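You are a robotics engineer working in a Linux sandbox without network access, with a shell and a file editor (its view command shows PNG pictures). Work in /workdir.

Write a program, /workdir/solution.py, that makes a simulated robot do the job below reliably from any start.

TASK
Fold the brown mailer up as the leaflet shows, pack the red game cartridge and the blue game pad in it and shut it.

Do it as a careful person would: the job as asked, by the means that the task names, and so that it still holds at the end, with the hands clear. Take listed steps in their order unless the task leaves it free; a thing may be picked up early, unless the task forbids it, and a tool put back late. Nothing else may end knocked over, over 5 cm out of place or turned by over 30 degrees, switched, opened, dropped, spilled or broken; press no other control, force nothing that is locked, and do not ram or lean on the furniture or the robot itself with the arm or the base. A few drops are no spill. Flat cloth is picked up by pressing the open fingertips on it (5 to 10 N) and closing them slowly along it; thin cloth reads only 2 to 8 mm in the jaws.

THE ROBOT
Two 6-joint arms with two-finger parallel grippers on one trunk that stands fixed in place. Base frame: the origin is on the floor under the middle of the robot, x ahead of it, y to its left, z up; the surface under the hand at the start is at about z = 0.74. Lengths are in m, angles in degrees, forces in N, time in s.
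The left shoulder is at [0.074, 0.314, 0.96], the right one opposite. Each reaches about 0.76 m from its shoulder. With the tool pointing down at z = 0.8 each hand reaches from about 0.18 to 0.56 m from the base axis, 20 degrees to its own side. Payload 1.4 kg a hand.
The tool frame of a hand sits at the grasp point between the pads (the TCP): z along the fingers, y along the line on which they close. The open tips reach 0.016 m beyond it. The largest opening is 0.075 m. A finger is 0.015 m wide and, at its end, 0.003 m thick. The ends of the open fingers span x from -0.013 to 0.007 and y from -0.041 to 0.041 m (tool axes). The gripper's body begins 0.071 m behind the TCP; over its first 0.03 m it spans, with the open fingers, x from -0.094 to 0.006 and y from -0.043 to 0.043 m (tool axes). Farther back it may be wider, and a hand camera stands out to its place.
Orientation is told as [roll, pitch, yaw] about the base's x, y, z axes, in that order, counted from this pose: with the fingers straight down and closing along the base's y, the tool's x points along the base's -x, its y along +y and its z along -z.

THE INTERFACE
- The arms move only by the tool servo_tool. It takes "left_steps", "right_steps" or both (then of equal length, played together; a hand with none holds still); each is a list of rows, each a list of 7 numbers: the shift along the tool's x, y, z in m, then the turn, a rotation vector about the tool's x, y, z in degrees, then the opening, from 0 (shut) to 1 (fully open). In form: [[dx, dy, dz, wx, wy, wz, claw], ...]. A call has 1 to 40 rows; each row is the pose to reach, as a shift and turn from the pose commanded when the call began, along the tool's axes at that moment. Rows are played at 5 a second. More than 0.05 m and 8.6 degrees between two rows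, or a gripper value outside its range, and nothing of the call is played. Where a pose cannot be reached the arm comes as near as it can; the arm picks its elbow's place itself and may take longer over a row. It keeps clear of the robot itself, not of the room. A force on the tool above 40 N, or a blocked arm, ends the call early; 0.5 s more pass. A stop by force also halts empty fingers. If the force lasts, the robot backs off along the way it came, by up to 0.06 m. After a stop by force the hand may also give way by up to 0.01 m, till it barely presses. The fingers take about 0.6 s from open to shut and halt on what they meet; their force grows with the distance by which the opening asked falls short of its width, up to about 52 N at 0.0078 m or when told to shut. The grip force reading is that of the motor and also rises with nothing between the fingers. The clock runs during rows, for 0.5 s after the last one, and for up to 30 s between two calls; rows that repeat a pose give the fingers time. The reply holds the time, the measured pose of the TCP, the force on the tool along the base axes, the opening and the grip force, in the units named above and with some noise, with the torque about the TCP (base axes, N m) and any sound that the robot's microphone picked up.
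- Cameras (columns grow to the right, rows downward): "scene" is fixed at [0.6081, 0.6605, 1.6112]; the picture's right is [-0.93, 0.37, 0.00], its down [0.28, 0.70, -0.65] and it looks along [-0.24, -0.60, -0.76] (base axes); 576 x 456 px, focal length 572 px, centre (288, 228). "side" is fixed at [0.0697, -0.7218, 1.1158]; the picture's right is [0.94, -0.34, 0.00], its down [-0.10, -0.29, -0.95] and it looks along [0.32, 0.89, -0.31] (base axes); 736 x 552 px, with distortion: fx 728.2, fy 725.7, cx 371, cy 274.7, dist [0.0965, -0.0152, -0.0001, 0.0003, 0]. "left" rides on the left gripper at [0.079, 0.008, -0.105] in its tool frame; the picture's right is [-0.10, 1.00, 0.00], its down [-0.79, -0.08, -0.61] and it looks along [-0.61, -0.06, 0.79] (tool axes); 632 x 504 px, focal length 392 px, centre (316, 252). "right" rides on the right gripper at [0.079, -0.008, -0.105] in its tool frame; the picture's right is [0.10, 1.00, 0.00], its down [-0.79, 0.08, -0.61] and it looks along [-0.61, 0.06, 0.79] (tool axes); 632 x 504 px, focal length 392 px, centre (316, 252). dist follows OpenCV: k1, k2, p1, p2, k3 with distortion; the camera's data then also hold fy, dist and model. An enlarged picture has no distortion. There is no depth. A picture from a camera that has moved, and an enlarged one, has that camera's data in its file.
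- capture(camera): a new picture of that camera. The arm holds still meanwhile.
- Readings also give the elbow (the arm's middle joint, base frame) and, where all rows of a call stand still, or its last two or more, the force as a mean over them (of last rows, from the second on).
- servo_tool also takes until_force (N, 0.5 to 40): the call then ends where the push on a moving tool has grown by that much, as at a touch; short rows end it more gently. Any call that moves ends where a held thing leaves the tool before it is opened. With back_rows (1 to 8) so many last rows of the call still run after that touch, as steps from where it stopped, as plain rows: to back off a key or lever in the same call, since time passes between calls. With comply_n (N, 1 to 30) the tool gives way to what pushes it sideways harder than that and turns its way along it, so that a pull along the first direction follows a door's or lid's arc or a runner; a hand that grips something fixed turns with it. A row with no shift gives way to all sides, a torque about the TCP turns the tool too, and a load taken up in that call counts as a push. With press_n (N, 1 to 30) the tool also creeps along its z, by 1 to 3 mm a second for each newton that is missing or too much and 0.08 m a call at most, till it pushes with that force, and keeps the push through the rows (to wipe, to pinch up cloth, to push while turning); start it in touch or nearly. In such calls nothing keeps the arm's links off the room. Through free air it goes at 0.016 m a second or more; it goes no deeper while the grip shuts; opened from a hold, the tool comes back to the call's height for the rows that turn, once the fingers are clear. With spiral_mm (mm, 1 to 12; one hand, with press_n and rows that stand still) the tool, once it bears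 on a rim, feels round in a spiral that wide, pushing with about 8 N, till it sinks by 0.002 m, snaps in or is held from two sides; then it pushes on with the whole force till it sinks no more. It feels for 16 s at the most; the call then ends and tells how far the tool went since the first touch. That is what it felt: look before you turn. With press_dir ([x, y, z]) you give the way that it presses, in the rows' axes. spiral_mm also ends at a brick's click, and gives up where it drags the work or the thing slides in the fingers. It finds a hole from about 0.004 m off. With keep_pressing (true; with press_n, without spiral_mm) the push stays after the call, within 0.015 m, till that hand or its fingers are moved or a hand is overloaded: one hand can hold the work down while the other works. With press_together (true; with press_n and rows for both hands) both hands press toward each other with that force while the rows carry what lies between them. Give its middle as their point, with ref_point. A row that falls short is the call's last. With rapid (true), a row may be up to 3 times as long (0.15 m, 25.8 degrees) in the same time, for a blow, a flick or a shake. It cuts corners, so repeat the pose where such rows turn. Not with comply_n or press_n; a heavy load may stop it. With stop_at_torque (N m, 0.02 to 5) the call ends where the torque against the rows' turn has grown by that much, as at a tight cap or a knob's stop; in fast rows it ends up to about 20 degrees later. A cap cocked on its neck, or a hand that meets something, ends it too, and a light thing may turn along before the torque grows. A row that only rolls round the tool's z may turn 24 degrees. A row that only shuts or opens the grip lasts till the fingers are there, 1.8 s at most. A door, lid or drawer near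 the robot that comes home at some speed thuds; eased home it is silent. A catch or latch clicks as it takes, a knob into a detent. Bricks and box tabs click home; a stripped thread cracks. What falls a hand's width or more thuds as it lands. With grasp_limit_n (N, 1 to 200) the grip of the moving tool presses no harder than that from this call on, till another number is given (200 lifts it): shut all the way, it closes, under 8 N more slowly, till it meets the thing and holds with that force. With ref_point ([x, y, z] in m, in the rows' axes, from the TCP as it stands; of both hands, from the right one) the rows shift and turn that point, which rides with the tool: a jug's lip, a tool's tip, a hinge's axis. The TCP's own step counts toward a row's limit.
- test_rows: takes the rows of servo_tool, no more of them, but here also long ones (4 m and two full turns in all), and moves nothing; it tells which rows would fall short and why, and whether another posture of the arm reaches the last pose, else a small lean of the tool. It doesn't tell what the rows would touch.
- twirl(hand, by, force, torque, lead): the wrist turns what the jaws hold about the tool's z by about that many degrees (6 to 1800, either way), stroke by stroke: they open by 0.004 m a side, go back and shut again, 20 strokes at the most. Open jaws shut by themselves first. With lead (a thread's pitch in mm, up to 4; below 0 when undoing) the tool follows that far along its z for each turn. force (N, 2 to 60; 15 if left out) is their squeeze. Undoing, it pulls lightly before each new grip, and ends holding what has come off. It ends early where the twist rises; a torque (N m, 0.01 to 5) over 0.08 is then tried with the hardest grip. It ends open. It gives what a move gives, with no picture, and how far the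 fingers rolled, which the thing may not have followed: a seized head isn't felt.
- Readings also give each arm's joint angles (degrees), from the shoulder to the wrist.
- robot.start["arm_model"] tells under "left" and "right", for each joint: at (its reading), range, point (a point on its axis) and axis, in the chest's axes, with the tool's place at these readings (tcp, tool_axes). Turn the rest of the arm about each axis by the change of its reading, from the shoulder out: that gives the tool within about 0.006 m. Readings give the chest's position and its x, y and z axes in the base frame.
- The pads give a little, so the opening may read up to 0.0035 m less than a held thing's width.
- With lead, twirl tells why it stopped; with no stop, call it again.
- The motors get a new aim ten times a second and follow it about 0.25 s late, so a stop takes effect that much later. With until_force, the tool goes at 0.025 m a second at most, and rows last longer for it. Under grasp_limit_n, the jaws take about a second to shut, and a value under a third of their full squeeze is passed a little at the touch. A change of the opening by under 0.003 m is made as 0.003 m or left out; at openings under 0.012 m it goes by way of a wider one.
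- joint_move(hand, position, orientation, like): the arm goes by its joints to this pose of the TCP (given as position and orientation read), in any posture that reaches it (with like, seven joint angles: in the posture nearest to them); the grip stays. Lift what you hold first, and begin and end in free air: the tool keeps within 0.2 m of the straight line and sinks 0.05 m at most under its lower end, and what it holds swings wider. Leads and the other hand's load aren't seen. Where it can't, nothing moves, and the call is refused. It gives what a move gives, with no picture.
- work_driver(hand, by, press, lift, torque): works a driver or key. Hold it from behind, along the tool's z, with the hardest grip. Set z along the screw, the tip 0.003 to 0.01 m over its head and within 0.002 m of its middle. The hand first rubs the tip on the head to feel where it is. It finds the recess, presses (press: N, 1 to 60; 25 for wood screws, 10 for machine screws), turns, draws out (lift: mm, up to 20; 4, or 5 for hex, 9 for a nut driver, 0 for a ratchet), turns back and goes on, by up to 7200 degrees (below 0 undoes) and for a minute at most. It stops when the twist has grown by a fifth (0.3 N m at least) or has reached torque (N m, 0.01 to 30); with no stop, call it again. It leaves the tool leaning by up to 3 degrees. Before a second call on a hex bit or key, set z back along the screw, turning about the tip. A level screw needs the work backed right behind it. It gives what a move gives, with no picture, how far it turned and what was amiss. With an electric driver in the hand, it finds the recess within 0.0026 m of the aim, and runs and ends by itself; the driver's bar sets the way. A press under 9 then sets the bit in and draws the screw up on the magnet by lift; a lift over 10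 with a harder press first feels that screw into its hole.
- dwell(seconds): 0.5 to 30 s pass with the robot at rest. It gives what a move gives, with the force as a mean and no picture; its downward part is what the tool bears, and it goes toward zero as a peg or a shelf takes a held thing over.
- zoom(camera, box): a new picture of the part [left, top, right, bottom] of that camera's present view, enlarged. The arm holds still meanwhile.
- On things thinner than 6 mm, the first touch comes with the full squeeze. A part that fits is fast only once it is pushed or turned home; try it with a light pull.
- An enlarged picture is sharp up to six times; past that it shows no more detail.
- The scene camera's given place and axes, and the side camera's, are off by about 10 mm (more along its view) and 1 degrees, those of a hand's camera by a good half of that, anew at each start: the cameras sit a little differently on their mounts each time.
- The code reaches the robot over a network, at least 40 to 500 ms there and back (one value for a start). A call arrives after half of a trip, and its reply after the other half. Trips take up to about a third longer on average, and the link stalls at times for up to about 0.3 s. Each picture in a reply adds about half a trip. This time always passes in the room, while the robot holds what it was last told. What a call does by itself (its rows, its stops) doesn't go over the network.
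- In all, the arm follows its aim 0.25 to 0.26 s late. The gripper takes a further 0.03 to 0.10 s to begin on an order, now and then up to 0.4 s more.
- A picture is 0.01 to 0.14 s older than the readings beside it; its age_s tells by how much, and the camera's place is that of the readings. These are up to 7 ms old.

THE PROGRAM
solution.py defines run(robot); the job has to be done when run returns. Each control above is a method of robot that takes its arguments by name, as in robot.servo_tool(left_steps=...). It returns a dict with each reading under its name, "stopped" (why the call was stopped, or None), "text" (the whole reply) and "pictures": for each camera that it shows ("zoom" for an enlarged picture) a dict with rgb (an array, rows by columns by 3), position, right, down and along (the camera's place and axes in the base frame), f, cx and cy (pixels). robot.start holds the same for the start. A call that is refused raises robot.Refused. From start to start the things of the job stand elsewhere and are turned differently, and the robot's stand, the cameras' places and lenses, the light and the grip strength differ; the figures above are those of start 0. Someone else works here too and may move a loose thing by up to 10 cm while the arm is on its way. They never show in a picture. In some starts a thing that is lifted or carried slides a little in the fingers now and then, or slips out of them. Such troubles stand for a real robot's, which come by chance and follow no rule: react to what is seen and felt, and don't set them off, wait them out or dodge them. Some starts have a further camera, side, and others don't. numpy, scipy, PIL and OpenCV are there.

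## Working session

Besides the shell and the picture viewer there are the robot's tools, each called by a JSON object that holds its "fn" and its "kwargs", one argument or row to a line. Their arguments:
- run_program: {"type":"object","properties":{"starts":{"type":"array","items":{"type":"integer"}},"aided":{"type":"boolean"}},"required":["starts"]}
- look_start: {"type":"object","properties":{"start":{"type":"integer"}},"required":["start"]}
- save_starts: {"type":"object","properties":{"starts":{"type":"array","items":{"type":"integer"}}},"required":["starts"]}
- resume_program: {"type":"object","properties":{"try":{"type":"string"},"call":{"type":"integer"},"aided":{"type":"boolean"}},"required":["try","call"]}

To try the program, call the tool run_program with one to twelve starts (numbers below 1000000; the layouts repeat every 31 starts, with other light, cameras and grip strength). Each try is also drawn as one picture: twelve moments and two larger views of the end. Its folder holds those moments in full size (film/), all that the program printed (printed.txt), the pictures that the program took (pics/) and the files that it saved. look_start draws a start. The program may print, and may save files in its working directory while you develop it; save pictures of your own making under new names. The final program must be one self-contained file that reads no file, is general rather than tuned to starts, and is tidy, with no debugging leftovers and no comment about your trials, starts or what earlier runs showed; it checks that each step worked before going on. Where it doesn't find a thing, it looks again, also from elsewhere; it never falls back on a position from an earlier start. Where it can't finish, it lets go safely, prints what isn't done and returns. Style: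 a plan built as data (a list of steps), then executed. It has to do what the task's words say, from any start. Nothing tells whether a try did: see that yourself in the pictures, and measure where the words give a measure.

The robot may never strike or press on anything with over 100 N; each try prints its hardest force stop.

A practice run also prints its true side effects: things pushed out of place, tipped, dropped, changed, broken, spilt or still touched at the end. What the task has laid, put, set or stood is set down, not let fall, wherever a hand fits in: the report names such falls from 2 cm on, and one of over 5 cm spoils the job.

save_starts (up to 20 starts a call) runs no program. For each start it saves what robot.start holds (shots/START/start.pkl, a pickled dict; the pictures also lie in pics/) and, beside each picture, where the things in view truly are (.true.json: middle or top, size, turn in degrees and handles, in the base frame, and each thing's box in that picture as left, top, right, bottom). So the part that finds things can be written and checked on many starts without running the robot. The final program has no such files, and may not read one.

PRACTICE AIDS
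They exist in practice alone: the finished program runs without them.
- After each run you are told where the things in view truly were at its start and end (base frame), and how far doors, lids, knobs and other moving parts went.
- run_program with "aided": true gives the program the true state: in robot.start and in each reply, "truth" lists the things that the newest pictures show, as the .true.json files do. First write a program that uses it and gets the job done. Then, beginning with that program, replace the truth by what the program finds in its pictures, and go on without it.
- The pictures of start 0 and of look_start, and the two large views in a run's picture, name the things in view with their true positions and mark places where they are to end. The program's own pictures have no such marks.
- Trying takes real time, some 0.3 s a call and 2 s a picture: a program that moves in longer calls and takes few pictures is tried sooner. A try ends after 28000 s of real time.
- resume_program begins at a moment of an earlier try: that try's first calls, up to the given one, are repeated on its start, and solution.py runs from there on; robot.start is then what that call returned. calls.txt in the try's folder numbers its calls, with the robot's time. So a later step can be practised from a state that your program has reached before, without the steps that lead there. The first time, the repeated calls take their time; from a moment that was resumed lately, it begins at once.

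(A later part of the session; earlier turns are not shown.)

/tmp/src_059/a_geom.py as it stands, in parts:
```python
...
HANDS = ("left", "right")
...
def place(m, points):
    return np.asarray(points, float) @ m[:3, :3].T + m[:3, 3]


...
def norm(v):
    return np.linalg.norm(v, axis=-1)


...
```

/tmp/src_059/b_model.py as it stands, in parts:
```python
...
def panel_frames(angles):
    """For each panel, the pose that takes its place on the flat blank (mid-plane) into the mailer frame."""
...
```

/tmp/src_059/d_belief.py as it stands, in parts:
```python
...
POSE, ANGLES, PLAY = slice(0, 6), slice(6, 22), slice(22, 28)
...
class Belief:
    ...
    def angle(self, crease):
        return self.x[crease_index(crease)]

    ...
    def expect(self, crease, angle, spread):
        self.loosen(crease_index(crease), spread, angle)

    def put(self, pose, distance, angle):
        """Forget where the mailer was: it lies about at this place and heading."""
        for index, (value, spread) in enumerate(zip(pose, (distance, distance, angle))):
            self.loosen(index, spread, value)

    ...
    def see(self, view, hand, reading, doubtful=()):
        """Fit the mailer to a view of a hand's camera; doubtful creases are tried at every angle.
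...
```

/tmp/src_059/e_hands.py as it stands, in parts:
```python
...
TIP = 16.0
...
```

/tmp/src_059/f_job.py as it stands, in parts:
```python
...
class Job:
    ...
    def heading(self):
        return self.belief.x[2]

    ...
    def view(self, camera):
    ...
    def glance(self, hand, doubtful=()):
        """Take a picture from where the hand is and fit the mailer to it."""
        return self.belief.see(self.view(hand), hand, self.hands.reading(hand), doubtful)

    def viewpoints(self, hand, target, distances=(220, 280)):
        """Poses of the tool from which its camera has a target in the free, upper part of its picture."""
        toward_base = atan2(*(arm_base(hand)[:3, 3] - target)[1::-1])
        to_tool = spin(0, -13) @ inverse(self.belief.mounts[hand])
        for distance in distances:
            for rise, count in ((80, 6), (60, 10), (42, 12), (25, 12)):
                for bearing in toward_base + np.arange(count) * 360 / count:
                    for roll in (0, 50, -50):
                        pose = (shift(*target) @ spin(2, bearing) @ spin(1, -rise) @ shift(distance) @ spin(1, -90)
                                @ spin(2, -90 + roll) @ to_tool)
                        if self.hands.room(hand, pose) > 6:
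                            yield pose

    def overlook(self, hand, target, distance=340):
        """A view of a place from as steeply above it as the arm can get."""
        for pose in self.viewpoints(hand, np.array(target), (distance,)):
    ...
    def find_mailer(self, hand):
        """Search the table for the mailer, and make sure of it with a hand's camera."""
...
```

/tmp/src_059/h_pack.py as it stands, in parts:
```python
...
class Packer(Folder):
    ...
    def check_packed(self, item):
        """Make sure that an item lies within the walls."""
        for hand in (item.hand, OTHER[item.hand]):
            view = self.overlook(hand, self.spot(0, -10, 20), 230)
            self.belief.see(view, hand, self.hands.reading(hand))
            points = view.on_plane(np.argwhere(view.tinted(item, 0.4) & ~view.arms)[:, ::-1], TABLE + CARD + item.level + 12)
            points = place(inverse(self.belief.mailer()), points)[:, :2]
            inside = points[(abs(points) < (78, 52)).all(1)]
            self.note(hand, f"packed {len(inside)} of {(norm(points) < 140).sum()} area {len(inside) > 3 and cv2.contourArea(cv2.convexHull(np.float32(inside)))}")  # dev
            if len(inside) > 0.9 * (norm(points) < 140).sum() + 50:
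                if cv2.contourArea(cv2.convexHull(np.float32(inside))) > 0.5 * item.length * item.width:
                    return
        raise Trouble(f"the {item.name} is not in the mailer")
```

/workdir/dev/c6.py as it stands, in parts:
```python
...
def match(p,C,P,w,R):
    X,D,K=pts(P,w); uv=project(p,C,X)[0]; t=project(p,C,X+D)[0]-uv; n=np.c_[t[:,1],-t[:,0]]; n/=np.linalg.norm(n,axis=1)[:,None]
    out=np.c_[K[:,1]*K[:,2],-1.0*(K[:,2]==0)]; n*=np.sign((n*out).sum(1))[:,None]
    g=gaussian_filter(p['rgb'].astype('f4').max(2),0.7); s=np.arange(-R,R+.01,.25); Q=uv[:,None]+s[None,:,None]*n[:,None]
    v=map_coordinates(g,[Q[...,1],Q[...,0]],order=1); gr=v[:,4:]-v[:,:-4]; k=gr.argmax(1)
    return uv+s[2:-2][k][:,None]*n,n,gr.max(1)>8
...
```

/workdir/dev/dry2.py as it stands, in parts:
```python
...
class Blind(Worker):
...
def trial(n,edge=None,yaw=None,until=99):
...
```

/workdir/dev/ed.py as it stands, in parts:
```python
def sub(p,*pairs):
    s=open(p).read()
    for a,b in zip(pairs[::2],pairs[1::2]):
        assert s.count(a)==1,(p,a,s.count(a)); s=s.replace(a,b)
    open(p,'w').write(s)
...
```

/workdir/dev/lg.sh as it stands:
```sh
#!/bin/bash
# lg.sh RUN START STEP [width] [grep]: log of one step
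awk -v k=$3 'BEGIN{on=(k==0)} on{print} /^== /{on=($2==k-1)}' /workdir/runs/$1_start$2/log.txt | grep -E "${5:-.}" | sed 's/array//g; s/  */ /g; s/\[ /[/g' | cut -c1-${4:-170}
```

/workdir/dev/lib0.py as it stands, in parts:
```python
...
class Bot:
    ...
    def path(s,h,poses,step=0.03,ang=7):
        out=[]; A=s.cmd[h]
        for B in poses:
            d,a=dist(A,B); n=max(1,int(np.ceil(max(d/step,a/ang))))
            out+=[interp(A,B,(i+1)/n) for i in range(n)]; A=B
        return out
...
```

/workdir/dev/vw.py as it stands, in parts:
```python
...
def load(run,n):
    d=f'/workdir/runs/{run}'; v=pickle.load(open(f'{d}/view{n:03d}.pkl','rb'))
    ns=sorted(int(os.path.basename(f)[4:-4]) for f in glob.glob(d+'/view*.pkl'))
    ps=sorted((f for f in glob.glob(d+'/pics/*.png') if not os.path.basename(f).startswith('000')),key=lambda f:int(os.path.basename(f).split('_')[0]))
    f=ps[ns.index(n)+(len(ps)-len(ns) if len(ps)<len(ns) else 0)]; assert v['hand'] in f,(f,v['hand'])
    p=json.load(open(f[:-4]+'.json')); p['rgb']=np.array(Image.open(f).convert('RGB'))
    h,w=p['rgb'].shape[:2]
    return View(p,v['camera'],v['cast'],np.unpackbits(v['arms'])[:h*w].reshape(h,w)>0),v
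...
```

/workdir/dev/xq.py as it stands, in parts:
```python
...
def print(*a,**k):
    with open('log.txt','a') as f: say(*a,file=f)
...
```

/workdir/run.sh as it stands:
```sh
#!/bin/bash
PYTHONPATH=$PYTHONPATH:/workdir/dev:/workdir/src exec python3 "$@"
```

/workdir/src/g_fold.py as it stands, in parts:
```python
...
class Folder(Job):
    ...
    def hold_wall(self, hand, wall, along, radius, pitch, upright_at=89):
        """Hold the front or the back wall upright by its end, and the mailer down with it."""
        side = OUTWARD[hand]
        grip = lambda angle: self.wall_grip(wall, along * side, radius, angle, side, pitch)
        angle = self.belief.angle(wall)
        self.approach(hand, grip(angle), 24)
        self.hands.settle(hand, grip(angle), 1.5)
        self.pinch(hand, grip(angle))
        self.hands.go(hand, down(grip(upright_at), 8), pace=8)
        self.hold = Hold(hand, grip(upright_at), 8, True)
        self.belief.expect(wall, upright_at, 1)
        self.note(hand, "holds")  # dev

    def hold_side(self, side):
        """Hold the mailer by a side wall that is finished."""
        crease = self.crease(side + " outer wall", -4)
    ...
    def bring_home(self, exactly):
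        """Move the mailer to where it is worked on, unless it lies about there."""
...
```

```bash
cd /workdir && for k in 18 19 20 21; do dev/lg.sh 059 112 $k 150; done; dev/lg.sh 059 98 21 150;  dev/lg.sh 059 91 21 150 | head -8
```

```text
 see#466 l q0.99 d[-1.4 -0.3 -0. ] e[16.9 -0.1 0.8]
 #470 holds op2.5 | x 377
 see#474 r q0.89 d[1.4 -0.7 -0. ] e[17.3 -0.8 0.8]
 #475 behind r39 b-16 y-2 Fr0.1 Ft-0.0 op0.0 | y 1
 #476 sweep 19 r37 b20 y-2 Fr-0.4 Ft1.8 op0.0 | fro 90.6 bac 91.3 Rwin 13.8 y 0 til 2
 #477 sweep 56 r32 b43 y0 Fr1.1 Ft2.6 op0.0 | Rwin 31
 #478 sweep 79 r35 b81 y-0 Fr0.8 Ft1.8 op0.0 | Rwin 80.5
 #479 sweep 117 r36 b117 y-1 Fr0.1 Ft1.5 op0.0 | fro 88.9 Rwin 118.5 y 1 yaw -86 til 0
 #480 sweep 153 r35 b151 y1 Fr0.7 Ft3.2 op0.0 | lid -4.9 Rwin 150.8 x 378
 #481 sweep 158 r36 b173 y13 Fr-0.1 Ft1.2 op0.0 | lid -6.6 Rwin 167.7
 #482 held r36 b174 y14 Fr0.5 Ft1.7 op0.0 | 
 #483 wing op0.0 | Rwin 99.5
 see#485 r q0.89 d[-0.1 1.6 0.2] e[16.2 -0.2 0. ] Rwin 92>99~0.7(99.5)
== 18 fold the right wing in ck485 t=1064 cpu=77 [378. 1. -86.] Lfroear 89 Lwaltop 86 Loutwal 90 Linnwal 93 Lbacear 89 lid -7? fla 33? fro 89 bac 89 R
 see#492 r q0.94 d[-0.1 0.5 0.3] e[17. 0.3 0.3]
 #496 holds op2.5 | lid -1.2 bac 89.3 x 376
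 see#501 l q0.99 d[-0.7 0.8 0.5] e[17.3 1. 0.9]
 shifted
 see#504 l q0.97 d[0.5 0.6 0.2] e[17.8 1.7 1.1]
 #505 behind r39 b-17 y1 Fr0.2 Ft0.2 op0.0 | 
 #506 sweep 19 r38 b21 y2 Fr-0.7 Ft2.0 op0.0 | Lwin 14.2 fro 90.8 til 2
 #507 sweep 57 r33 b49 y-0 Fr0.5 Ft2.5 op0.0 | Lwin 40.3
 #508 sweep 85 r36 b89 y-1 Fr0.7 Ft1.2 op0.0 | Lwin 91.4 til 1
 #509 sweep 125 r35 b121 y0 Fr-0.2 Ft5.0 op0.0 | Lwin 123.7 lid -3 fro 89 til 0
 #510 sweep 157 r36 b172 y-14 Fr1.2 Ft2.6 op0.0 | Lwin 167.3 lid -6.6
 #511 held r36 b173 y-15 Fr1.3 Ft2.6 op0.0 | 
 #512 wing op0.0 | Lwin 98.9
 see#514 l q0.98 d[0.2 -1.2 -0.1] e[18. 0.4 1. ] Lwin 92>100~0.7(98.9)
== 19 fold the left wing in ck514 t=1121 cpu=80 [376. 1. -86.] Lwin 99 Lfroear 89 Lwaltop 86 Loutwal 90 Linnwal 93? Lbacear 89? lid -7? fla 33? fro 89
 see#523 l q0.98 d[0.4 0.1 -0.3] e[18.5 0.5 0.7]
 #526 cage r75 b177 y-42 Fr6.9 Ft2.3 op75.0 | lid 1.1 fla 112.8 x 377 til 4
 #527 flap op75.0 | fla 60.2 x 380 yaw -87 til 0
 see#529 l q0.89 d[1.5 0.1 -0.2] e[15.9 0.6 1.4] lid -2>0~0.9(0.4) fla 56>62~0.9(60.2)
== 20 bend the flap in ck529 t=1156 cpu=82 [380. 1. -87.] Lwin 99 Lfroear 89 Lwaltop 86 Loutwal 90 Linnwal 93 Lbacear 89 fla 60 fro 89 bac 89 Rwin 99 
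 see#534 r q0.6 d[0. 0. 0.] e[15.9 0.6 1.4]
 see#536 r q0.14 d[0. 0. 0.] e[60.9 30.6 1.4]
 see#538 r q0.89 d[-33.3 -33. 3.3] e[19.7 -0.4 0.8] Rwin 99>99~4.0(73.6)!
 shifted
 see#541 l q0.94 d[-0.7 0.7 0.6] e[18.9 1.3 0.3]
 see#550 l q0.87 d[-0.4 -1.9 0.1] e[17. -0.3 1.1]
 see#554 r q0.62 d[0. 0. 0.] e[17. -0.3 1.1] Rwin 98>98~3.2(80.3)!
 see#556 r q0.95 d[0.7 0.3 -0.1] e[17.7 0. 1. ] Rwin 98>98~1.3(80.3)!
 #565 backs [0.3 55.7 34.4] op0.0 | lid -0.1 fro 90 bac 90.5 Rwin 80.3 x 371 y 8 yaw -91
 see#568 l q1.0 d[-1.4 -0.1 -0.1] e[17.3 -0.1 0.9] Rwin 98>98~1.7(80.4)! Linnwal 88>88~3.8(93.4)!
 TEXT 571 ['stopped in row 2 (left hand): the held thing left the tool; the commanded pose is now the measured one']
 #574 settled op37.3 | lid 59.8 fla 106.4 Rwin 88.3 Rwaltop 93.5 Rinnwal 85.7 x 372
 #575 in op43.0 | lid 67 fla 110.1 x 373
 #576 opened op74.7 | lid 72.5 fla 102.8 x 372
 #577 down op74.7 | lid 91.5 fla 88 fro 89.1
 #581 shut op74.7 | 
 see#584 l q0.93 d[0.6 0.6 -0.1] e[16.9 0.5 0.7] lid 88>91~0.5(91.5) Rwin 98>98~1.7(89.0)! Linnwal 88>88~3.7(93.5)!
== 21 shut the lid ck584 t=1298 cpu=103 [372. 8. -91.] Lwin 99 Lfroear 89? Lwaltop 86 Loutwal 90 Linnwal 94 Lbacear 89 lid 92 fla 88? fro 89? bac 91 R
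 see#498 r q0.74 d[2.3 -0.5 -0.1] e[-3.4 -20.9 -3. ]
 shifted
 see#503 r q0.55 d[0. 0. 0.] e[-3.4 -20.9 -3. ]
 see#505 r q0.93 d[-0.6 -1.5 -0.1] e[-4. -22.3 -3.1]
 #511 backs [-0.4 56.3 33.5] op0.0 | x 401
 see#515 l q1.0 d[-1.3 0.2 0.1] e[-4.3 -22.1 -3. ]
 #519 settled op37.4 | bac 91.3 lid 45.7 fla 121.3
 #520 in op41.8 | lid 75.1 fla 102.8 x 402
 #521 opened op75.1 | lid 76.3 fla 100.5 x 400 y 22
 #522 down op75.1 | lid 91.5 fla 88
 #526 shut op75.1 | 
 see#528 l q0.98 d[-1.2 0.8 0.1] e[-4.5 -22.3 -2.9] lid 88>92~0.5(91.5)
== 21 shut the lid ck528 t=1167 cpu=79 [400. 22. -83.] Lfroear 89? Loutwal 90 Lwaltop 93 fro 89? Linnwal 86 Lbacear 89 bac 91 Rfroear 89? Routwal 90 L
 see#460 r q0.55 d[0. 0. 0.] e[-2.5 -9.1 -1. ]
 see#462 r q0.97 d[1.7 -0. -0.4] e[-0.8 -9.1 -1.4]
 #469 backs [0.1 56.2 34.1] op0.0 | 
 see#472 l q1.0 d[-1. 0.3 0.1] e[-1.8 -8.8 -1.3]
 #476 settled op38.2 | bac 91.3 lid 45.2 fla 120.5 Lwin 96.8
 #477 in op42.4 | lid 73.6 fla 102.3 x 392
 #478 opened op74.5 | lid 75.5 fla 101.3 x 391 y 9
 #479 down op74.5 | fro 89.1 lid 91.5 fla 88
```

```bash
cd /workdir && cat src/d_belief.py
```

```text
from c_see import *

# ---------------------------------------------------------------- what is known of the mailer and the arms

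POSE, ANGLES, PLAY = slice(0, 6), slice(6, 22), slice(22, 28)
ARM = {"left": slice(28, 45), "right": slice(45, 62)}
ARM_SPREAD = [1.5, 1.0, 1.0, 2.5, 2.5, 2.5, 2, 2, 2, 0.3, 0.3, 0.6, 0.6, 0.6, 0.15, 0.15, 0.15]
JOINT_SAG = np.array([0, 0.04, 0.12, 0.35, 0.6, 0.6])
FITS = 0.65


def crease_index(crease):
    return ANGLES.start + CREASES.index(crease)


def gravity_sag(hand, q):
    """How far the arm's own weight bends each joint beyond its reading."""
    frames = arm_frames(hand, q)
    spots = np.array([f[:3, 3] for f in frames[2:5]] + [place(frames[6], (-30, 0, -80))]) / 1000
    weights = np.outer([10.5, 6.4, 3.9, 6.9], (0, 0, -1))
    return JOINT_SAG * [np.cross(spots - f[:3, 3] / 1000, weights)[max(j - 2, 0) + (j > 1) - (j == 5):].sum(0) @ f[:3, axis]
                        for j, (f, (_, axis)) in enumerate(zip(frames, LINKS))]


class Belief:
    """Mean and covariance of the mailer's pose, its crease angles and the errors of both arms."""

    def __init__(self, mounts):
        self.mounts, self.nudged = mounts, None
        self.scans = {}  # dev
        self.x = np.zeros(62)
        self.cov = np.diag(np.r_[np.zeros(28), ARM_SPREAD, ARM_SPREAD] ** 2)

    def mailer(self, x=None):
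        p = (self.x if x is None else x)[POSE]
        return shift(p[0], p[1], TABLE + p[3]) @ spin(2, p[2]) @ spin(0, p[4]) @ spin(1, p[5])

    def angle(self, crease):
        return self.x[crease_index(crease)]

    def doubt(self, crease):
        return np.sqrt(np.diag(self.cov)[crease_index(crease)])

    def _base_error(self, hand, x):
        return arm_base(hand) @ motion([*x[ARM[hand]][6:11], 0]) @ inverse(arm_base(hand))

    def true_tool(self, hand, reading):
        q = joints_for(hand, reading)[0]
        return self._tool(hand, q + gravity_sag(hand, q), self.x)

    def _tool(self, hand, q, x):
        return self._base_error(hand, x) @ arm_frames(hand, q + x[ARM[hand]][:6] + x[PLAY])[-1]

    def _camera(self, hand, q, x):
        return self._tool(hand, q, x) @ self.mounts[hand] @ motion(x[ARM[hand]][11:])

    def command_for(self, hand, tool):
        """The reading at which the tool truly has this pose, and the room to the arm's limits there."""
        q = joints_for(hand, inverse(self._base_error(hand, self.x)) @ tool)[0]
        reading = arm_frames(hand, q - gravity_sag(hand, q) - self.x[ARM[hand]][:6])[-1]
        return reading, min(joints_for(hand, reading)[1], joints_for(hand, tool)[1])

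    def loosen(self, index, spread, value=None):
        """Forget what was known of one number."""
        self.cov[index, :] = self.cov[:, index] = 0
        self.cov[index, index] = spread ** 2
        if value is not None:
            self.x[index] = value

    def expect(self, crease, angle, spread):
        self.loosen(crease_index(crease), spread, angle)

    def put(self, pose, distance, angle):
        """Forget where the mailer was: it lies about at this place and heading."""
        for index, (value, spread) in enumerate(zip(pose, (distance, distance, angle))):
            self.loosen(index, spread, value)

    def jostle(self, distance, angle, bend=1.0):
        """The mailer may have shifted, turned and bent by about this much."""
        self.cov[:22, :22] += np.diag(np.r_[distance, distance, angle, 0, 0, 0, [bend] * len(CREASES)] ** 2)

    def _views(self, hand, q, x):
        """Poses that take each panel from the flat blank into the camera's frame."""
        return inverse(self._camera(hand, q, x)) @ self.mailer(x) @ panel_frames(x[ANGLES])

    def worth(self, picture, camera, hidden, wanted):
        """How well a picture from this camera pose would tell the wanted numbers of the state."""
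        views = inverse(camera) @ self.mailer() @ panel_frames(self.x[ANGLES])
        rims = rims_in_view(picture, views, self.x[ANGLES], hidden, np.arange(0, len(RIM_PANEL), 3))
        if len(rims) < 20:
            return -np.inf
        if self.nudged is None or (self.nudged[0] != self.x).any():
            self.nudged = self.x.copy(), np.array([self.mailer(x) @ panel_frames(x[ANGLES]) for x in self.x + 0.01 * np.eye(62)[:22]])
        edges = edges_of(picture, rims, views, silhouette(picture, views))
        jac = edge_slopes(picture, edges, inverse(camera) @ self.nudged[1])
        information = jac.T * (edges.share * np.where(edges.outer, 0.03, np.where(RIM_BEYOND[rims] < 0, 0.006, 0.003))) @ jac
        spread = np.maximum(np.diag(self.cov)[:22], 1e-4)
        spread[wanted] = np.maximum(spread[wanted], 25)
        return -np.log(np.diag(np.linalg.inv(information + np.diag(1 / spread)))[wanted] + 0.3).mean()

    def see(self, view, hand, reading, doubtful=()):
        """Fit the mailer to a view of a hand's camera; doubtful creases are tried at every angle.

        Gives the share of the outline that fits, or None if too little shows. A poor fit changes nothing."""
        q = joints_for(hand, reading)[0]
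        q = q + gravity_sag(hand, q)
        for index in range(PLAY.start, PLAY.stop):
            self.loosen(index, 0.15, 0.0)
        before, guess = (self.x.copy(), self.cov.copy()), self.x.copy()
        if doubtful:
            sure = np.flatnonzero(~np.isin(RIM_PANEL, sum(map(carried_by, doubtful), [])))
            guess = self._fit(view, hand, q, guess, sure, (10, 5, 2.5, 0))[0]
            for crease in doubtful:
                index = crease_index(crease)
                guess[index] = self._best_angle(view, hand, q, guess, crease)
                self.expect(crease, guess[index], 3)
        rims = np.arange(len(RIM_PANEL))
        x, cov, quality = self._fit(view, hand, q, guess, rims, (2.5, 0, 0, 0) if doubtful else (10, 5, 2.5, 0, 0, 0))
        for _ in range(2):
            if quality and quality < 0.92:
                again = self._fit(view, hand, q, x, rims, (20, 10, 5, 2.5, 0, 0, 0))
                if (again[2] or 0) < quality + 0.02:
                    break
                x, cov, quality = again
        self.x, self.cov = (x, cov) if quality and quality > FITS else before
        self.x[PLAY] = 0
        return quality

    def _best_angle(self, view, hand, q, x, crease):
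        """The angle of a crease at which its panels best explain the brown and the edges of the picture."""
        index, x, scores = crease_index(crease), x.copy(), []
        own = np.flatnonzero(np.isin(RIM_PANEL, carried_by(crease)))
        angles, card = np.arange(-40, 141, 2.5), cv2.resize(view.card, None, fx=0.5, fy=0.5, interpolation=cv2.INTER_AREA)
        for x[index] in angles:
            views = self._views(hand, q, x)
            rims = rims_in_view(view.picture, views, x[ANGLES], view.hidden, own)
            score = (silhouette(view.picture, views, 2) * card).sum() / 40
            if len(rims):
                edges = edges_of(view.picture, rims, views)
                score += edges.share @ (edge_strength(view, edges, np.arange(-2, 2.1, 0.5)).max(1) - 0.45)
            scores.append(score)
        unlikely = np.minimum((angles - self.x[index]) ** 2 / (self.cov[index, index] + 4), 10)
        self.scans[crease] = angles, np.array(scores), unlikely  # dev
        return angles[np.argmax(scores - unlikely)]

    def _fit(self, view, hand, q, guess, rims, blurs):
        """Mean, covariance and quality after these rims are laid on the picture's edges, from coarse to fine."""
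        values, vectors = np.linalg.eigh(self.cov)
        vectors, sizes = vectors[:, values > 1e-8], np.sqrt(values[values > 1e-8])
        root, z = vectors * sizes, (guess - self.x) @ vectors / sizes
        own = np.r_[0:28, ARM[hand]]
        own = own[np.diag(self.cov)[own] > 1e-8]
        for blur in blurs:
            x = self.x + root @ z
            views = self._views(hand, q, x)
            shown = rims_in_view(view.picture, views, x[ANGLES], view.hidden, rims)
            edges = len(shown) and edges_of(view.picture, shown, views, silhouette(view.picture, views))
            if not edges or edges.outer.sum() < 15:
                return guess, self.cov, None
            jac = edge_slopes(view.picture, edges, np.array([self._views(hand, q, x + 0.01 * np.eye(62)[i]) for i in own])) @ root[own]
            reach = 4 if not blur else int(min(7 * blur, 3 * norm(jac).max()) + 4)
            offsets = np.arange(-reach, reach + 0.01, 0.5)
            outline = outline_strength(view, edges, offsets, max(2 * blur, 3))
            if blur:
                z = self._scan(z, jac[edges.outer], (outline * edges.share[:, None])[edges.outer], offsets, blur)
            else:
                strength = edge_strength(view, edges, offsets) * np.where(edges.outer[:, None], np.clip(2 * outline, 0, 1), 0.6)
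                z, information, found = self._settle(z, jac, strength, edges.share, offsets)
        self.last = dict(edges=edges, found=found, rims=shown, views=self._views(hand, q, self.x + root @ z))  # dev
        return self.x + root @ z, root @ np.linalg.solve(information, root.T), found[edges.outer].mean()

    @staticmethod
    def _scan(z, jac, strength, offsets, blur):
        """Search along the ways in which the picture can differ most from what is expected."""
        ways = [way for way in np.linalg.eigh(jac.T @ jac)[1].T[::-1][:12] if np.percentile(abs(jac @ way), 98) > 0.4 * blur]
        rows, step = np.arange(len(jac)), np.zeros_like(z)
        for way in ways * 3:
            span = min(3.5, offsets[-1] / np.percentile(abs(jac @ way), 98))
            tried = step + np.linspace(-span, span, 41)[:, None] * way
            index = np.clip(np.round((tried @ jac.T - offsets[0]) * 2), 0, len(offsets) - 1).astype(int)
            step = tried[np.argmax(strength[rows, index].sum(1) - 0.5 * ((z + tried) ** 2).sum(1))]
        return z + step

    @staticmethod
    def _settle(z, jac, strength, share, offsets):
        """Least squares on the nearest edge to each rim point."""
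        inner = strength[:, 1:-1]
        peaks = (inner >= strength[:, :-2]) & (inner > strength[:, 2:])
        best = np.argmax(inner * peaks * np.exp(-(offsets[1:-1] / 2.5) ** 2), axis=1) + 1
        rows = np.arange(len(best))
        before, top, after = (strength[rows, best + k] for k in (-1, 0, 1))
        miss = offsets[best] + 0.25 * np.clip((before - after) / (before - 2 * top + after - 1e-9), -1, 1)
        step = np.zeros_like(z)
        for _ in range(4):
            weight = peaks[rows, best - 1] * (top > 0.15) * top * share / (1 + ((miss - jac @ step) / 1.5) ** 2) ** 2 / 2.5 ** 2
            information = jac.T * weight @ jac + np.eye(len(z))
            step = np.linalg.solve(information, jac.T * weight @ miss - z)
        return z + step, information, (weight > 0) & (abs(miss - jac @ step) < 2)
```

```bash
cd /workdir && cat dev/w10.py; grep -nE "^(52[89]|53[0-9])\b" runs/059_start112/calls.txt | cut -c1-150; ls runs/059_start112/pics | tail -14 | tr '\n' ' '; ./run.sh dev/w10.py 059_start112 529 right 2>&1 | tail -40
```

```text
"""w10.py RUN CK [steps]: dry replay from a checkpoint; prints travels"""
from dry2 import *
def load(run,n):
    ck=pickle.load(open(f'/workdir/runs/{run}/ck{n}.pkl','rb'))
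    j=Blind(Dry(2)); j.pics=0; j.log=[]; j.moved={}; j.__dict__.update({k:v for k,v in ck['job'].items()}); j.leeway=99
    j.hold=ck['hold'] and Hold(*ck['hold']); j.holding=PLAN[ck['holding']].hold
    j.belief.x,j.belief.cov,j.belief.mounts=ck['x'],ck['cov'],ck['mounts']; R=j.hands.robot; R.cmd=dict(ck['sent']); R.op=dict(ck['grip']); j.hands.reply=R.reply(); j.hands.sent=dict(R.cmd); j.hands.grip=dict(ck['grip'])
    j.I={i:lying(420,350*SIDE[i.hand],0) for i in (CARTRIDGE,PAD)}
    return j
if __name__=='__main__':
    j=load(sys.argv[1],int(sys.argv[2])); play_=j.hands._play; print(j.belief.x[:3],j.home)
    def spy(rows,rest,o):
        fn=[f.name for f in traceback.extract_stack() if 'src' in f.filename and 'e_hands' not in f.filename][-3:]
        for h,r in rows.items():
            if 'go_round' in fn and h==sys.argv[3]:
                print(fn,h,len(r))
                for c,g in r[-14:]:
                    P=j.belief.true_tool(h,c); b=robot_balls(h,P,g); pg=panel_gaps(b,j.panels())
                    print('  ',place(inverse(j.belief.mailer())@P,(0,0,TIP)).round(),joints_for(h,c)[0].round(),round(g),list(PANELS)[pg.argmin()],round(pg.min()))
        return play_(rows,rest,o)
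    j.hands._play=spy
    try: j.attempt(PLAN[j.step])
    except Trouble as e: print(e)
528:528 1155.5 s servo_tool
529:529 1155.6 s capture
530:530 1160.5 s servo_tool
531:531 1167.7 s servo_tool
532:532 1168.9 s servo_tool
533:533 1170.0 s servo_tool
534:534 1170.2 s capture
535:535 1180.3 s servo_tool
536:536 1180.5 s capture
537:537 1183.9 s servo_tool
538:538 1184.0 s capture
539:539 1189.7 s servo_tool
598_left.json 598_left.png 607_left.json 607_left.png 611_right.json 611_right.png 613_right.json 613_right.png 626_left.json 626_left.png 642_left.json 642_left.png 649_scene.json 649_scene.png [395.9   1.6 -85.6] [390.   8. -90.]
['arrive', 'travel', 'go_round'] right 23
   [215.  40. 236.] [-7. 13. 11. 44. 49. -9.] 5 lid 138
   [204.  55. 243.] [-6. 15.  9. 41. 54. -9.] 2 lid 129
   [194.  70. 250.] [-6. 18.  7. 36. 58. -9.] 0 lid 120
   [178.  71. 231.] [-4. 22.  7. 35. 59. -6.] 0 lid 105
   [162.  72. 213.] [-2. 26.  6. 35. 60. -4.] 0 lid 89
   [146.  72. 194.] [-0. 30.  5. 34. 62. -2.] 0 lid 74
   [130.  73. 176.] [ 2. 34.  3. 34. 63. -0.] 0 right wing 59
   [114.  74. 157.] [ 4. 39.  0. 34. 64.  2.] 0 lid 44
   [ 98.  74. 138.] [ 5. 44. -3. 35. 65.  4.] 0 flap 29
   [ 83.  75. 120.] [ 7. 49. -7. 36. 66.  6.] 0 right wing 21
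   [ 67.  76. 101.] [  9.  55. -12.  38.  67.   8.] 0 lid 19
   [51. 77. 83.] [ 11.  61. -18.  40.  68.  10.] 0 lid 20
   [36. 77. 64.] [ 12.  67. -26.  44.  69.  12.] 0 lid 21
   [20. 78. 46.] [ 14.  75. -35.  48.  70.  13.] 0 back 22
```

```bash
cd /workdir && cat > dev/w11.py <<'E'
import sys,pickle,numpy as np
for n in sys.argv[2:]:
    v=pickle.load(open(f'/workdir/runs/{sys.argv[1]}/view{int(n):03d}.pkl','rb')); t=v['things'].get('brown mailer')
    print(n,v['hand'],t and (t['centre'],t['yaw']),'brown mailer' in v['fresh'],{k:(a,k in v['fresh']) for k,a in v['ang'].items() if 'wing' in k or k in('lid','flap')})
E
./run.sh dev/w11.py 059_start112 529 534 536 538; cat dev/vw.py; ls runs/059_start112/pics | grep png | tail -12 | tr '\n' ' '
```

```text
529 left ([0.38, 0.001, 0.741], -87.0) True {'left wing': (98.9, True), 'lid': (0.4, True), 'flap': (60.2, True), 'right wing': (99.4, True)}
534 right ([0.38, 0.001, 0.741], -87.0) True {'left wing': (98.9, True), 'lid': (0.4, True), 'flap': (60.2, True), 'right wing': (99.4, True)}
536 right ([0.335, -0.029, 0.741], -87.0) True {'left wing': (98.8, True), 'lid': (1.1, True), 'flap': (60.2, True), 'right wing': (99.3, True)}
538 right ([0.343, -0.031, 0.741], -83.0) True {'left wing': (98.7, True), 'lid': (0.8, True), 'flap': (60.0, True), 'right wing': (73.6, True)}
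"""load(run,n) -> View, record"""
from dbg import *
from j_plan import *
import glob,json,os
def load(run,n):
    d=f'/workdir/runs/{run}'; v=pickle.load(open(f'{d}/view{n:03d}.pkl','rb'))
    ns=sorted(int(os.path.basename(f)[4:-4]) for f in glob.glob(d+'/view*.pkl'))
    ps=sorted((f for f in glob.glob(d+'/pics/*.png') if not os.path.basename(f).startswith('000')),key=lambda f:int(os.path.basename(f).split('_')[0]))
    f=ps[ns.index(n)+(len(ps)-len(ns) if len(ps)<len(ns) else 0)]; assert v['hand'] in f,(f,v['hand'])
    p=json.load(open(f[:-4]+'.json')); p['rgb']=np.array(Image.open(f).convert('RGB'))
    h,w=p['rgb'].shape[:2]
    return View(p,v['camera'],v['cast'],np.unpackbits(v['arms'])[:h*w].reshape(h,w)>0),v
def belief(v):
    b=Belief(v['mounts']); b.x,b.cov=v['x'].copy(),v['cov'].copy(); return b
579_left.png 585_left.png 590_right.png 593_right.png 595_right.png 598_left.png 607_left.png 611_right.png 613_right.png 626_left.png 642_left.png 649_scene.png 
```

```bash
cd /workdir && grep -n "def find_mailer" -A32 src/c_see.py; grep -n "class View" -A22 src/c_see.py
```

```text
111:    def find_mailer(self, frames, yaws):
112-        """Place and heading at which panels with these frames best cover the brown of the picture, or None."""
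113-        card, blobs = cv2.resize(self.card, None, fx=0.25, fy=0.25, interpolation=cv2.INTER_AREA), self.blobs(self.card > 0, 450)
114-        if not blobs:
115-            return None
116-        cover = lambda p: silhouette(self.picture, inverse(self.camera) @ lying(*p) @ frames, 4)
117-        score = lambda p: (cover(p) * card).sum()
118-
119-        def climb(pose, steps):
120-            for step in steps:
121-                for _ in range(6):
122-                    tried = pose + step * np.vstack([np.zeros(3), np.diag([1, 1, 0.4]), -np.diag([1, 1, 0.4])])
123-                    best = np.argmax([score(p) for p in tried])
124-                    pose = tried[best]
125-                    if not best:
126-                        break
127-            return pose
128-
129-        middle = self.on_plane(blobs[0]).mean(0)
130-        offset = np.mean([place(frame, corners).mean(0) for frame, corners in zip(frames, CORNERS)], 0)
131-        poses = sorted((climb(np.r_[(middle - place(spin(2, yaw), offset))[:2], yaw], [24]) for yaw in yaws), key=score)
132-        pose = max((climb(pose, (12, 6, 3)) for pose in poses[-3:]), key=score)
133-        mask = cover(pose)
134-        covered = mask[(blobs[0][:, 1] // 4).clip(0, len(mask) - 1), blobs[0][:, 0] // 4].mean()
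135-        self.last = covered, score(pose) / (mask * abs(card)).sum(), score(pose) / mask.sum()  # dev
136-        return pose if covered > 0.85 and score(pose) > 0.7 * (mask * abs(card)).sum() and score(pose) > 0.35 * mask.sum() else None
137-
138-    def table_edge(self):
139-        """How far from the robot the table begins: the place where the dark floor ends."""
140-        xs = np.arange(140, 460, 2.0)
141-        at = self.project(np.array([[(x, self.camera[1, 3] + y, TABLE) for y in range(-140, 141, 10)] for x in xs]))
142-        bright, free = sample(self.shade[..., 0], at), sample(np.float32(self.arms), at) < 0.5
143-        rise = np.array([np.percentile(np.r_[0, (far - near)[both]], 60) * (both.sum() > 6)
61:class View:
62-    """A picture, the pose of its camera, and what its colours tell; arms marks where the robot is in front."""
63-
64-    def __init__(self, picture, camera, cast, arms):
65-        self.picture, self.camera, self.arms = picture, camera, arms
66-        rgb = cv2.GaussianBlur(picture["rgb"].astype(np.float32), (0, 0), 0.9)
67-        self.logs = np.log(rgb + 6) - np.float32([cast / 2, 0, -cast / 2])
68-        self.shade = np.dstack([np.log(rgb.mean(2) + 12), 3 * (rgb[..., 0] - rgb[..., 2]) / (rgb[..., 0] + rgb[..., 2] + 24)])
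69-        self.hidden = self.arms | robot_mask(rgb) | grown(self.tinted(CARTRIDGE) | self.tinted(PAD), 3)
70-        self.card = np.clip((self.logs[..., 0] - self.logs[..., 2] - 0.2) / 0.12, -1, 1) * ~self.hidden
71-
72-    def tinted(self, item, least=0.55):
73-        return self.logs @ item.tint > least
74-
75-    def project(self, points):
76-        return pixels(self.picture, place(inverse(self.camera), points))
77-
78-    def on_plane(self, at, z=TABLE):
79-        """The points of a level plane that show at pixels."""
80-        rays = np.c_[(at - (self.picture["cx"], self.picture["cy"]) + 0.5) / self.picture["f"], np.ones(len(at))] @ self.camera[:3, :3].T
81-        return self.camera[:3, 3] + rays * (z - self.camera[2, 3]) / np.minimum(rays[:, 2:], -0.05)
82-
83-    def blobs(self, mask, reach):
```

```bash
cd /workdir && python3 - <<'E'
import sys; sys.path.insert(0,'dev')
from ed import *
sub('src/f_job.py','''        """Take a picture from where the hand is and fit the mailer to it."""
        return self.belief.see(self.view(hand), hand, self.hands.reading(hand), doubtful)
''','''        """Take a picture from where the hand is and fit the mailer to it."""
        return self.fit(self.view(hand), hand, doubtful)

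    def fit(self, view, hand, doubtful=()):
        """Fit the mailer to a view; where it fits badly, see whether the mailer has been moved."""
        belief, reading = self.belief, self.hands.reading(hand)
        quality = belief.see(view, hand, reading, doubtful)
        if (quality or 0) < 0.5:
            pose = view.find_mailer(panel_frames(belief.x[ANGLES]), self.heading() + np.arange(-30, 31, 15))
            if pose is not None and norm(pose[:2] - belief.x[:2]) < 140:
                known = belief.x.copy(), belief.cov.copy()
                belief.put(pose, 10, 4)
                moved = belief.see(view, hand, reading, doubtful)
                if (moved or 0) > 0.75:
                    return moved
                belief.x, belief.cov = known
        return quality
''')
sub('src/h_pack.py','self.belief.see(view, hand, self.hands.reading(hand))','self.fit(view, hand)')
sub('src/g_fold.py','''        self.belief.expect(wall, upright_at, 1)
''','''        self.belief.expect(wall, upright_at, 1)
        for ear in (f"{side} {wall} ear" for side in HANDS):
            if self.belief.angle(ear) < -10:
                self.belief.expect(ear, -14, 6)
''')
E
cat > dev/w12.py <<'E'
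from vw import *
import re,time
for d in sorted(glob.glob('/workdir/runs/05[79]_start*')):
    for l in open(d+'/log.txt'):
        m=re.match(r'  see#(\d+) (\w) q(None|0\.[0-4]\d?) ',l)
        if m:
            n=int(m[1]); view,v=load(os.path.basename(d),n); j=Job.__new__(Job); j.belief=belief(v)
            class H: reading=lambda s,h:v['reading']
            j.hands=H(); t=v['things']['brown mailer']; t0=time.process_time()
            q=j.fit(view,v['hand'],json.load(open(f'{d}/see{n:03d}.json')))
            tr=np.r_[np.multiply(t['centre'][:2],1000),t['yaw']]+(v['offset'] if v['offset'] is not None else 0)
            print(d[-12:],n,'step',v['step'],m[3],'->',q and round(q,2),'was off',(v['x'][:3]-tr).round(),'now',(j.belief.x[:3]-tr).round(),np.round(getattr(view,'last',0),2),f'{time.process_time()-t0:.1f}s')
E
./run.sh dev/w12.py 2>&1 | cut -c1-170 | tail -30
cat > dev/w13.py <<'E'
from dry2 import *
for X in map(int,sys.argv[1:]):
    def turn(j): j.home=np.array([X,8,-90]); j.bring_home(True)
    Blind.turn_to_robot=turn; print('X',X); trial(11)
E
./run.sh dev/w13.py 442 430 2>&1 | cut -c1-170
```

```text
/057_start67 667 step 21 0.0 -> 0.0 was off [  1. -45. -17.] now [  1. -45. -17.] 0 0.2s
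/057_start67 669 step 21 0.02 -> 0.02 was off [  1. -47. -18.] now [  1. -47. -18.] [0.46 0.86 0.36] 1.5s
/057_start67 671 step 21 0.14 -> 1.0 was off [  1. -47. -18.] now [ 1.  0. -0.] [0.99 0.99 0.46] 1.6s
/057_start67 698 step 21 0.1 -> 0.1 was off [  1. -44. -19.] now [  1. -44. -19.] 0 0.3s
/057_start67 700 step 21 0.02 -> 0.02 was off [  2. -46. -19.] now [  2. -46. -19.] [0.46 0.9  0.37] 1.2s
/057_start67 725 step 21 0.05 -> 0.05 was off [  1. -40. -13.] now [  1. -40. -13.] 0 0.4s
/057_start67 727 step 21 0.0 -> 0.95 was off [ 46. -24.  15.] now [ 0.  3. -1.] [0.97 0.97 0.56] 1.1s
/057_start67 729 step 21 0.33 -> 0.33 was off [ 46. -24.  15.] now [ 46. -24.  15.] [0.58 0.87 0.6 ] 1.8s
/057_start67 758 step 21 0.04 -> 0.04 was off [-79.  -3. -43.] now [-79.  -3. -43.] [0.05 1.   1.  ] 0.8s
/057_start67 760 step 21 0.02 -> 0.02 was off [-42.  38. -53.] now [-42.  38. -53.] [0.63 0.99 0.72] 1.4s
/057_start67 762 step 21 0.13 -> 0.13 was off [-42.  38. -53.] now [-42.  38. -53.] [0.11 1.   1.  ] 1.0s
/057_start67 791 step 21 0.0 -> 0.0 was off [  0. -47. -17.] now [  0. -47. -17.] 0 0.1s
/057_start67 793 step 21 0.01 -> 0.01 was off [ 12. -62. -23.] now [ 12. -62. -23.] [0.95 0.95 0.4 ] 1.7s
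/057_start67 795 step 21 0.01 -> 1.0 was off [ 12. -62. -23.] now [ 3. -0. -1.] [1.   0.99 0.44] 1.0s
/057_start67 823 step 21 0.0 -> 0.0 was off [  3. -45. -18.] now [  3. -45. -18.] 0 0.1s
/057_start67 825 step 21 0.03 -> 0.03 was off [  5. -44. -17.] now [  5. -44. -17.] [0.75 0.85 0.4 ] 0.9s
/057_start67 851 step 21 0.0 -> 0.0 was off [  4. -44. -18.] now [  4. -44. -18.] 0 0.1s
/057_start67 853 step 21 0.06 -> 0.06 was off [  8. -44. -16.] now [  8. -44. -16.] [0.32 0.83 0.4 ] 0.8s
/057_start67 880 step 21 0.0 -> 0.0 was off [  3. -44. -17.] now [  3. -44. -17.] 0 0.1s
/057_start67 882 step 21 0.03 -> 0.03 was off [ 10. -43. -13.] now [ 10. -43. -13.] [0.33 0.81 0.4 ] 0.8s
/057_start67 897 step 21 0.06 -> 0.06 was off [ 28. -76.  21.] now [ 28. -76.  21.] [0.76 0.57 0.21] 0.3s
/057_start67 899 step 21 0.01 -> 0.01 was off [ 28. -76.  21.] now [ 28. -76.  21.] [0.92 0.56 0.45] 0.9s
/057_start67 901 step 21 0.23 -> 0.23 was off [ 28. -76.  21.] now [ 28. -76.  21.] [0.88 0.61 0.56] 1.2s
/057_start77 75 step 3 0.06 -> 1.0 was off [-43. -40. 384.] now [ -3.  -1. 359.] [1.   0.98 0.91] 0.6s
/057_start77 77 step 3 0.08 -> 0.99 was off [-43. -40. 384.] now [ -3.  -3. 359.] [1.   0.98 0.94] 0.6s
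/057_start80 59 step 3 0.03 -> 0.91 was off [-56. -19. 388.] now [ -2.   3. 360.] [1.   0.98 0.89] 0.8s
/057_start81 468 step 21 0.29 -> 0.29 was off [-12. -40. -17.] now [-12. -40. -17.] 0 0.3s
/057_start81 470 step 21 0.0 -> 0.0 was off [  72.   62. -132.] now [  72.   62. -132.] [0.96 0.43 0.18] 0.4s
/057_start81 472 step 21 0.06 -> 0.06 was off [  54.  165. -148.] now [  54.  165. -148.] [0.72 0.45 0.26] 0.9s
059_start112 536 step 21 0.14 -> 0.14 was off [44. 30.  0.] now [44. 30.  0.] [0.73 0.96 0.7 ] 1.2s
X 442
11 [517. -23. 129.] t=560 pics=43 cpu=16 ['red(30, -8, 90)', 'blu(50, -28, 0)', 'red(10, -5, 0)', 'blu(10, -5, 0)']  
    4 lift the flap's edge: the left hand cannot reach [ 448. -129.  781.] ['press_flat', 'press', 'approach'] 
    9 bend the back wall upright: the left hand cannot reach [517. 162. 782.] ['bend_back', 'approach', 'arrive'] 
    11 fold the right back ear in: the left hand cannot reach [524. 121. 815.] ['hold_wall', 'approach', 'arrive'] 
    12 fold the right side: the left hand cannot reach [540. 120. 811.] ['hold_wall', 'approach', 'arrive'] 
    14 fold the left back ear in: the left hand cannot reach [506. 149. 821.] ['fold_ear', 'approach', 'arrive'] 
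    18 fold the right wing in: the right hand cannot reach [ 474. -219.  861.] ['fold_wing', 'approach', 'arrive'] 
    19 fold the left wing in: the left hand cannot reach [473. 229. 860.] ['fold_wing', 'approach', 'arrive'] 
    20 bend the flap in: the left hand cannot reach [541. 149. 941.] ['bend_flap', 'approach', 'arrive'] 
    21 shut the lid: the left hand cannot reach [457. 177. 915.] ['shut_lid', 'approach', 'arrive']
X 430
11 [517. -23. 129.] t=845 pics=59 cpu=27 ['red(30, -8, 90)', 'blu(50, -28, 0)', 'red(10, -5, 0)', 'blu(10, -5, 0)']  
    4 lift the flap's edge: the left hand cannot reach [ 448. -129.  781.] ['press_flat', 'press', 'approach']
```

```bash
cd /workdir && python3 - <<'E'
import sys; sys.path.insert(0,'dev')
from ed import *
sub('src/c_see.py','def find_mailer(self, frames, yaws):','def find_mailer(self, frames, yaws, share=0.85):','if covered > 0.85 and','if covered > share and')
sub('src/f_job.py','np.arange(-30, 31, 15))','np.arange(-30, 31, 15), 0.6)')
E
cat > dev/w13.py <<'E'
from dry2 import *
A=Blind.drag_paths
def dp(j,s,g):
    p,w=A(j,s,g); print('  drag',s.round(),w.round(),{h:[place(q[k],(0,0,TIP))[:2].round() for k in (0,-1)] for h,q in p.items()}); return p,w
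Blind.drag_paths=dp
for a in sys.argv[1:]:
    XA,X=map(int,a.split(','))
    def turn(j): j.home=np.array([X,8,-90]); j.bring_home(True)
    Blind.across=lambda j: np.array([XA,0,180*round(j.heading()/180)])
    Blind.turn_to_robot=turn; print('X',a); j=trial(11,until=9 if X==0 else 99)
E
./run.sh dev/w13.py 445,425 435,435 2>&1 | cut -c1-200; python3 -c "
import json
for c in ('scene','left','right'):
  for t in json.load(open(f'shots/11/pics/000_{c}.true.json'))['things']:
    if 'now' not in t: print(t['name'],t['centre'],t['yaw'])" | sort -u
```

```text
X 445,425
  drag [517. -23. 129.] [445.   0. 180.] {'left': [array([513., 105.]), array([343.,  78.])], 'right': [array([ 456., -194.]), array([ 539., -155.])]}
11 [517. -23. 129.] t=911 pics=62 cpu=39 ['red(30, -8, 90)', 'blu(50, -28, 0)', 'red(10, -5, 0)', 'blu(10, -5, 0)'] 
X 435,435
  drag [517. -23. 129.] [435.   0. 180.] {'left': [array([513., 105.]), array([333.,  78.])], 'right': [array([ 456., -194.]), array([ 529., -155.])]}
11 [517. -23. 129.] t=627 pics=46 cpu=24 ['red(30, -8, 90)', 'blu(50, -28, 0)', 'red(10, -5, 0)', 'blu(10, -5, 0)']  
    9 bend the back wall upright: the left hand cannot reach [510. 162. 782.] ['bend_back', 'approach', 'arrive'] 
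    11 fold the right back ear in: the left hand cannot reach [533. 120. 811.] ['hold_wall', 'approach', 'arrive'] 
    12 fold the right side: the left hand cannot reach [533. 120. 811.] ['hold_wall', 'approach', 'arrive'] 
    14 fold the left back ear in: the left hand cannot reach [507. 152. 818.] ['fold_ear', 'approach', 'arrive'] 
    18 fold the right wing in: the right hand cannot reach [ 470. -219.  861.] ['fold_wing', 'approach', 'arrive'] 
    19 fold the left wing in: the left hand cannot reach [461. 233. 863.] ['fold_wing', 'approach', 'arrive'] 
    20 bend the flap in: the left hand cannot reach [532. 130. 947.] ['bend_flap', 'approach', 'arrive'] 
    21 shut the lid: the left hand cannot reach [421. 223. 967.] ['shut_lid', 'approach', 'arrive']
brown mailer [0.517, -0.023, 0.741] 129.0
red game cartridge [0.653, 0.237, 0.748] -9.0Traceback (most recent call last):
  File "<string>", line 5, in <module>
    if 'now' not in t: print(t['name'],t['centre'],t['yaw'])
                                       ~^^^^^^^^^^
KeyError: 'centre'
```

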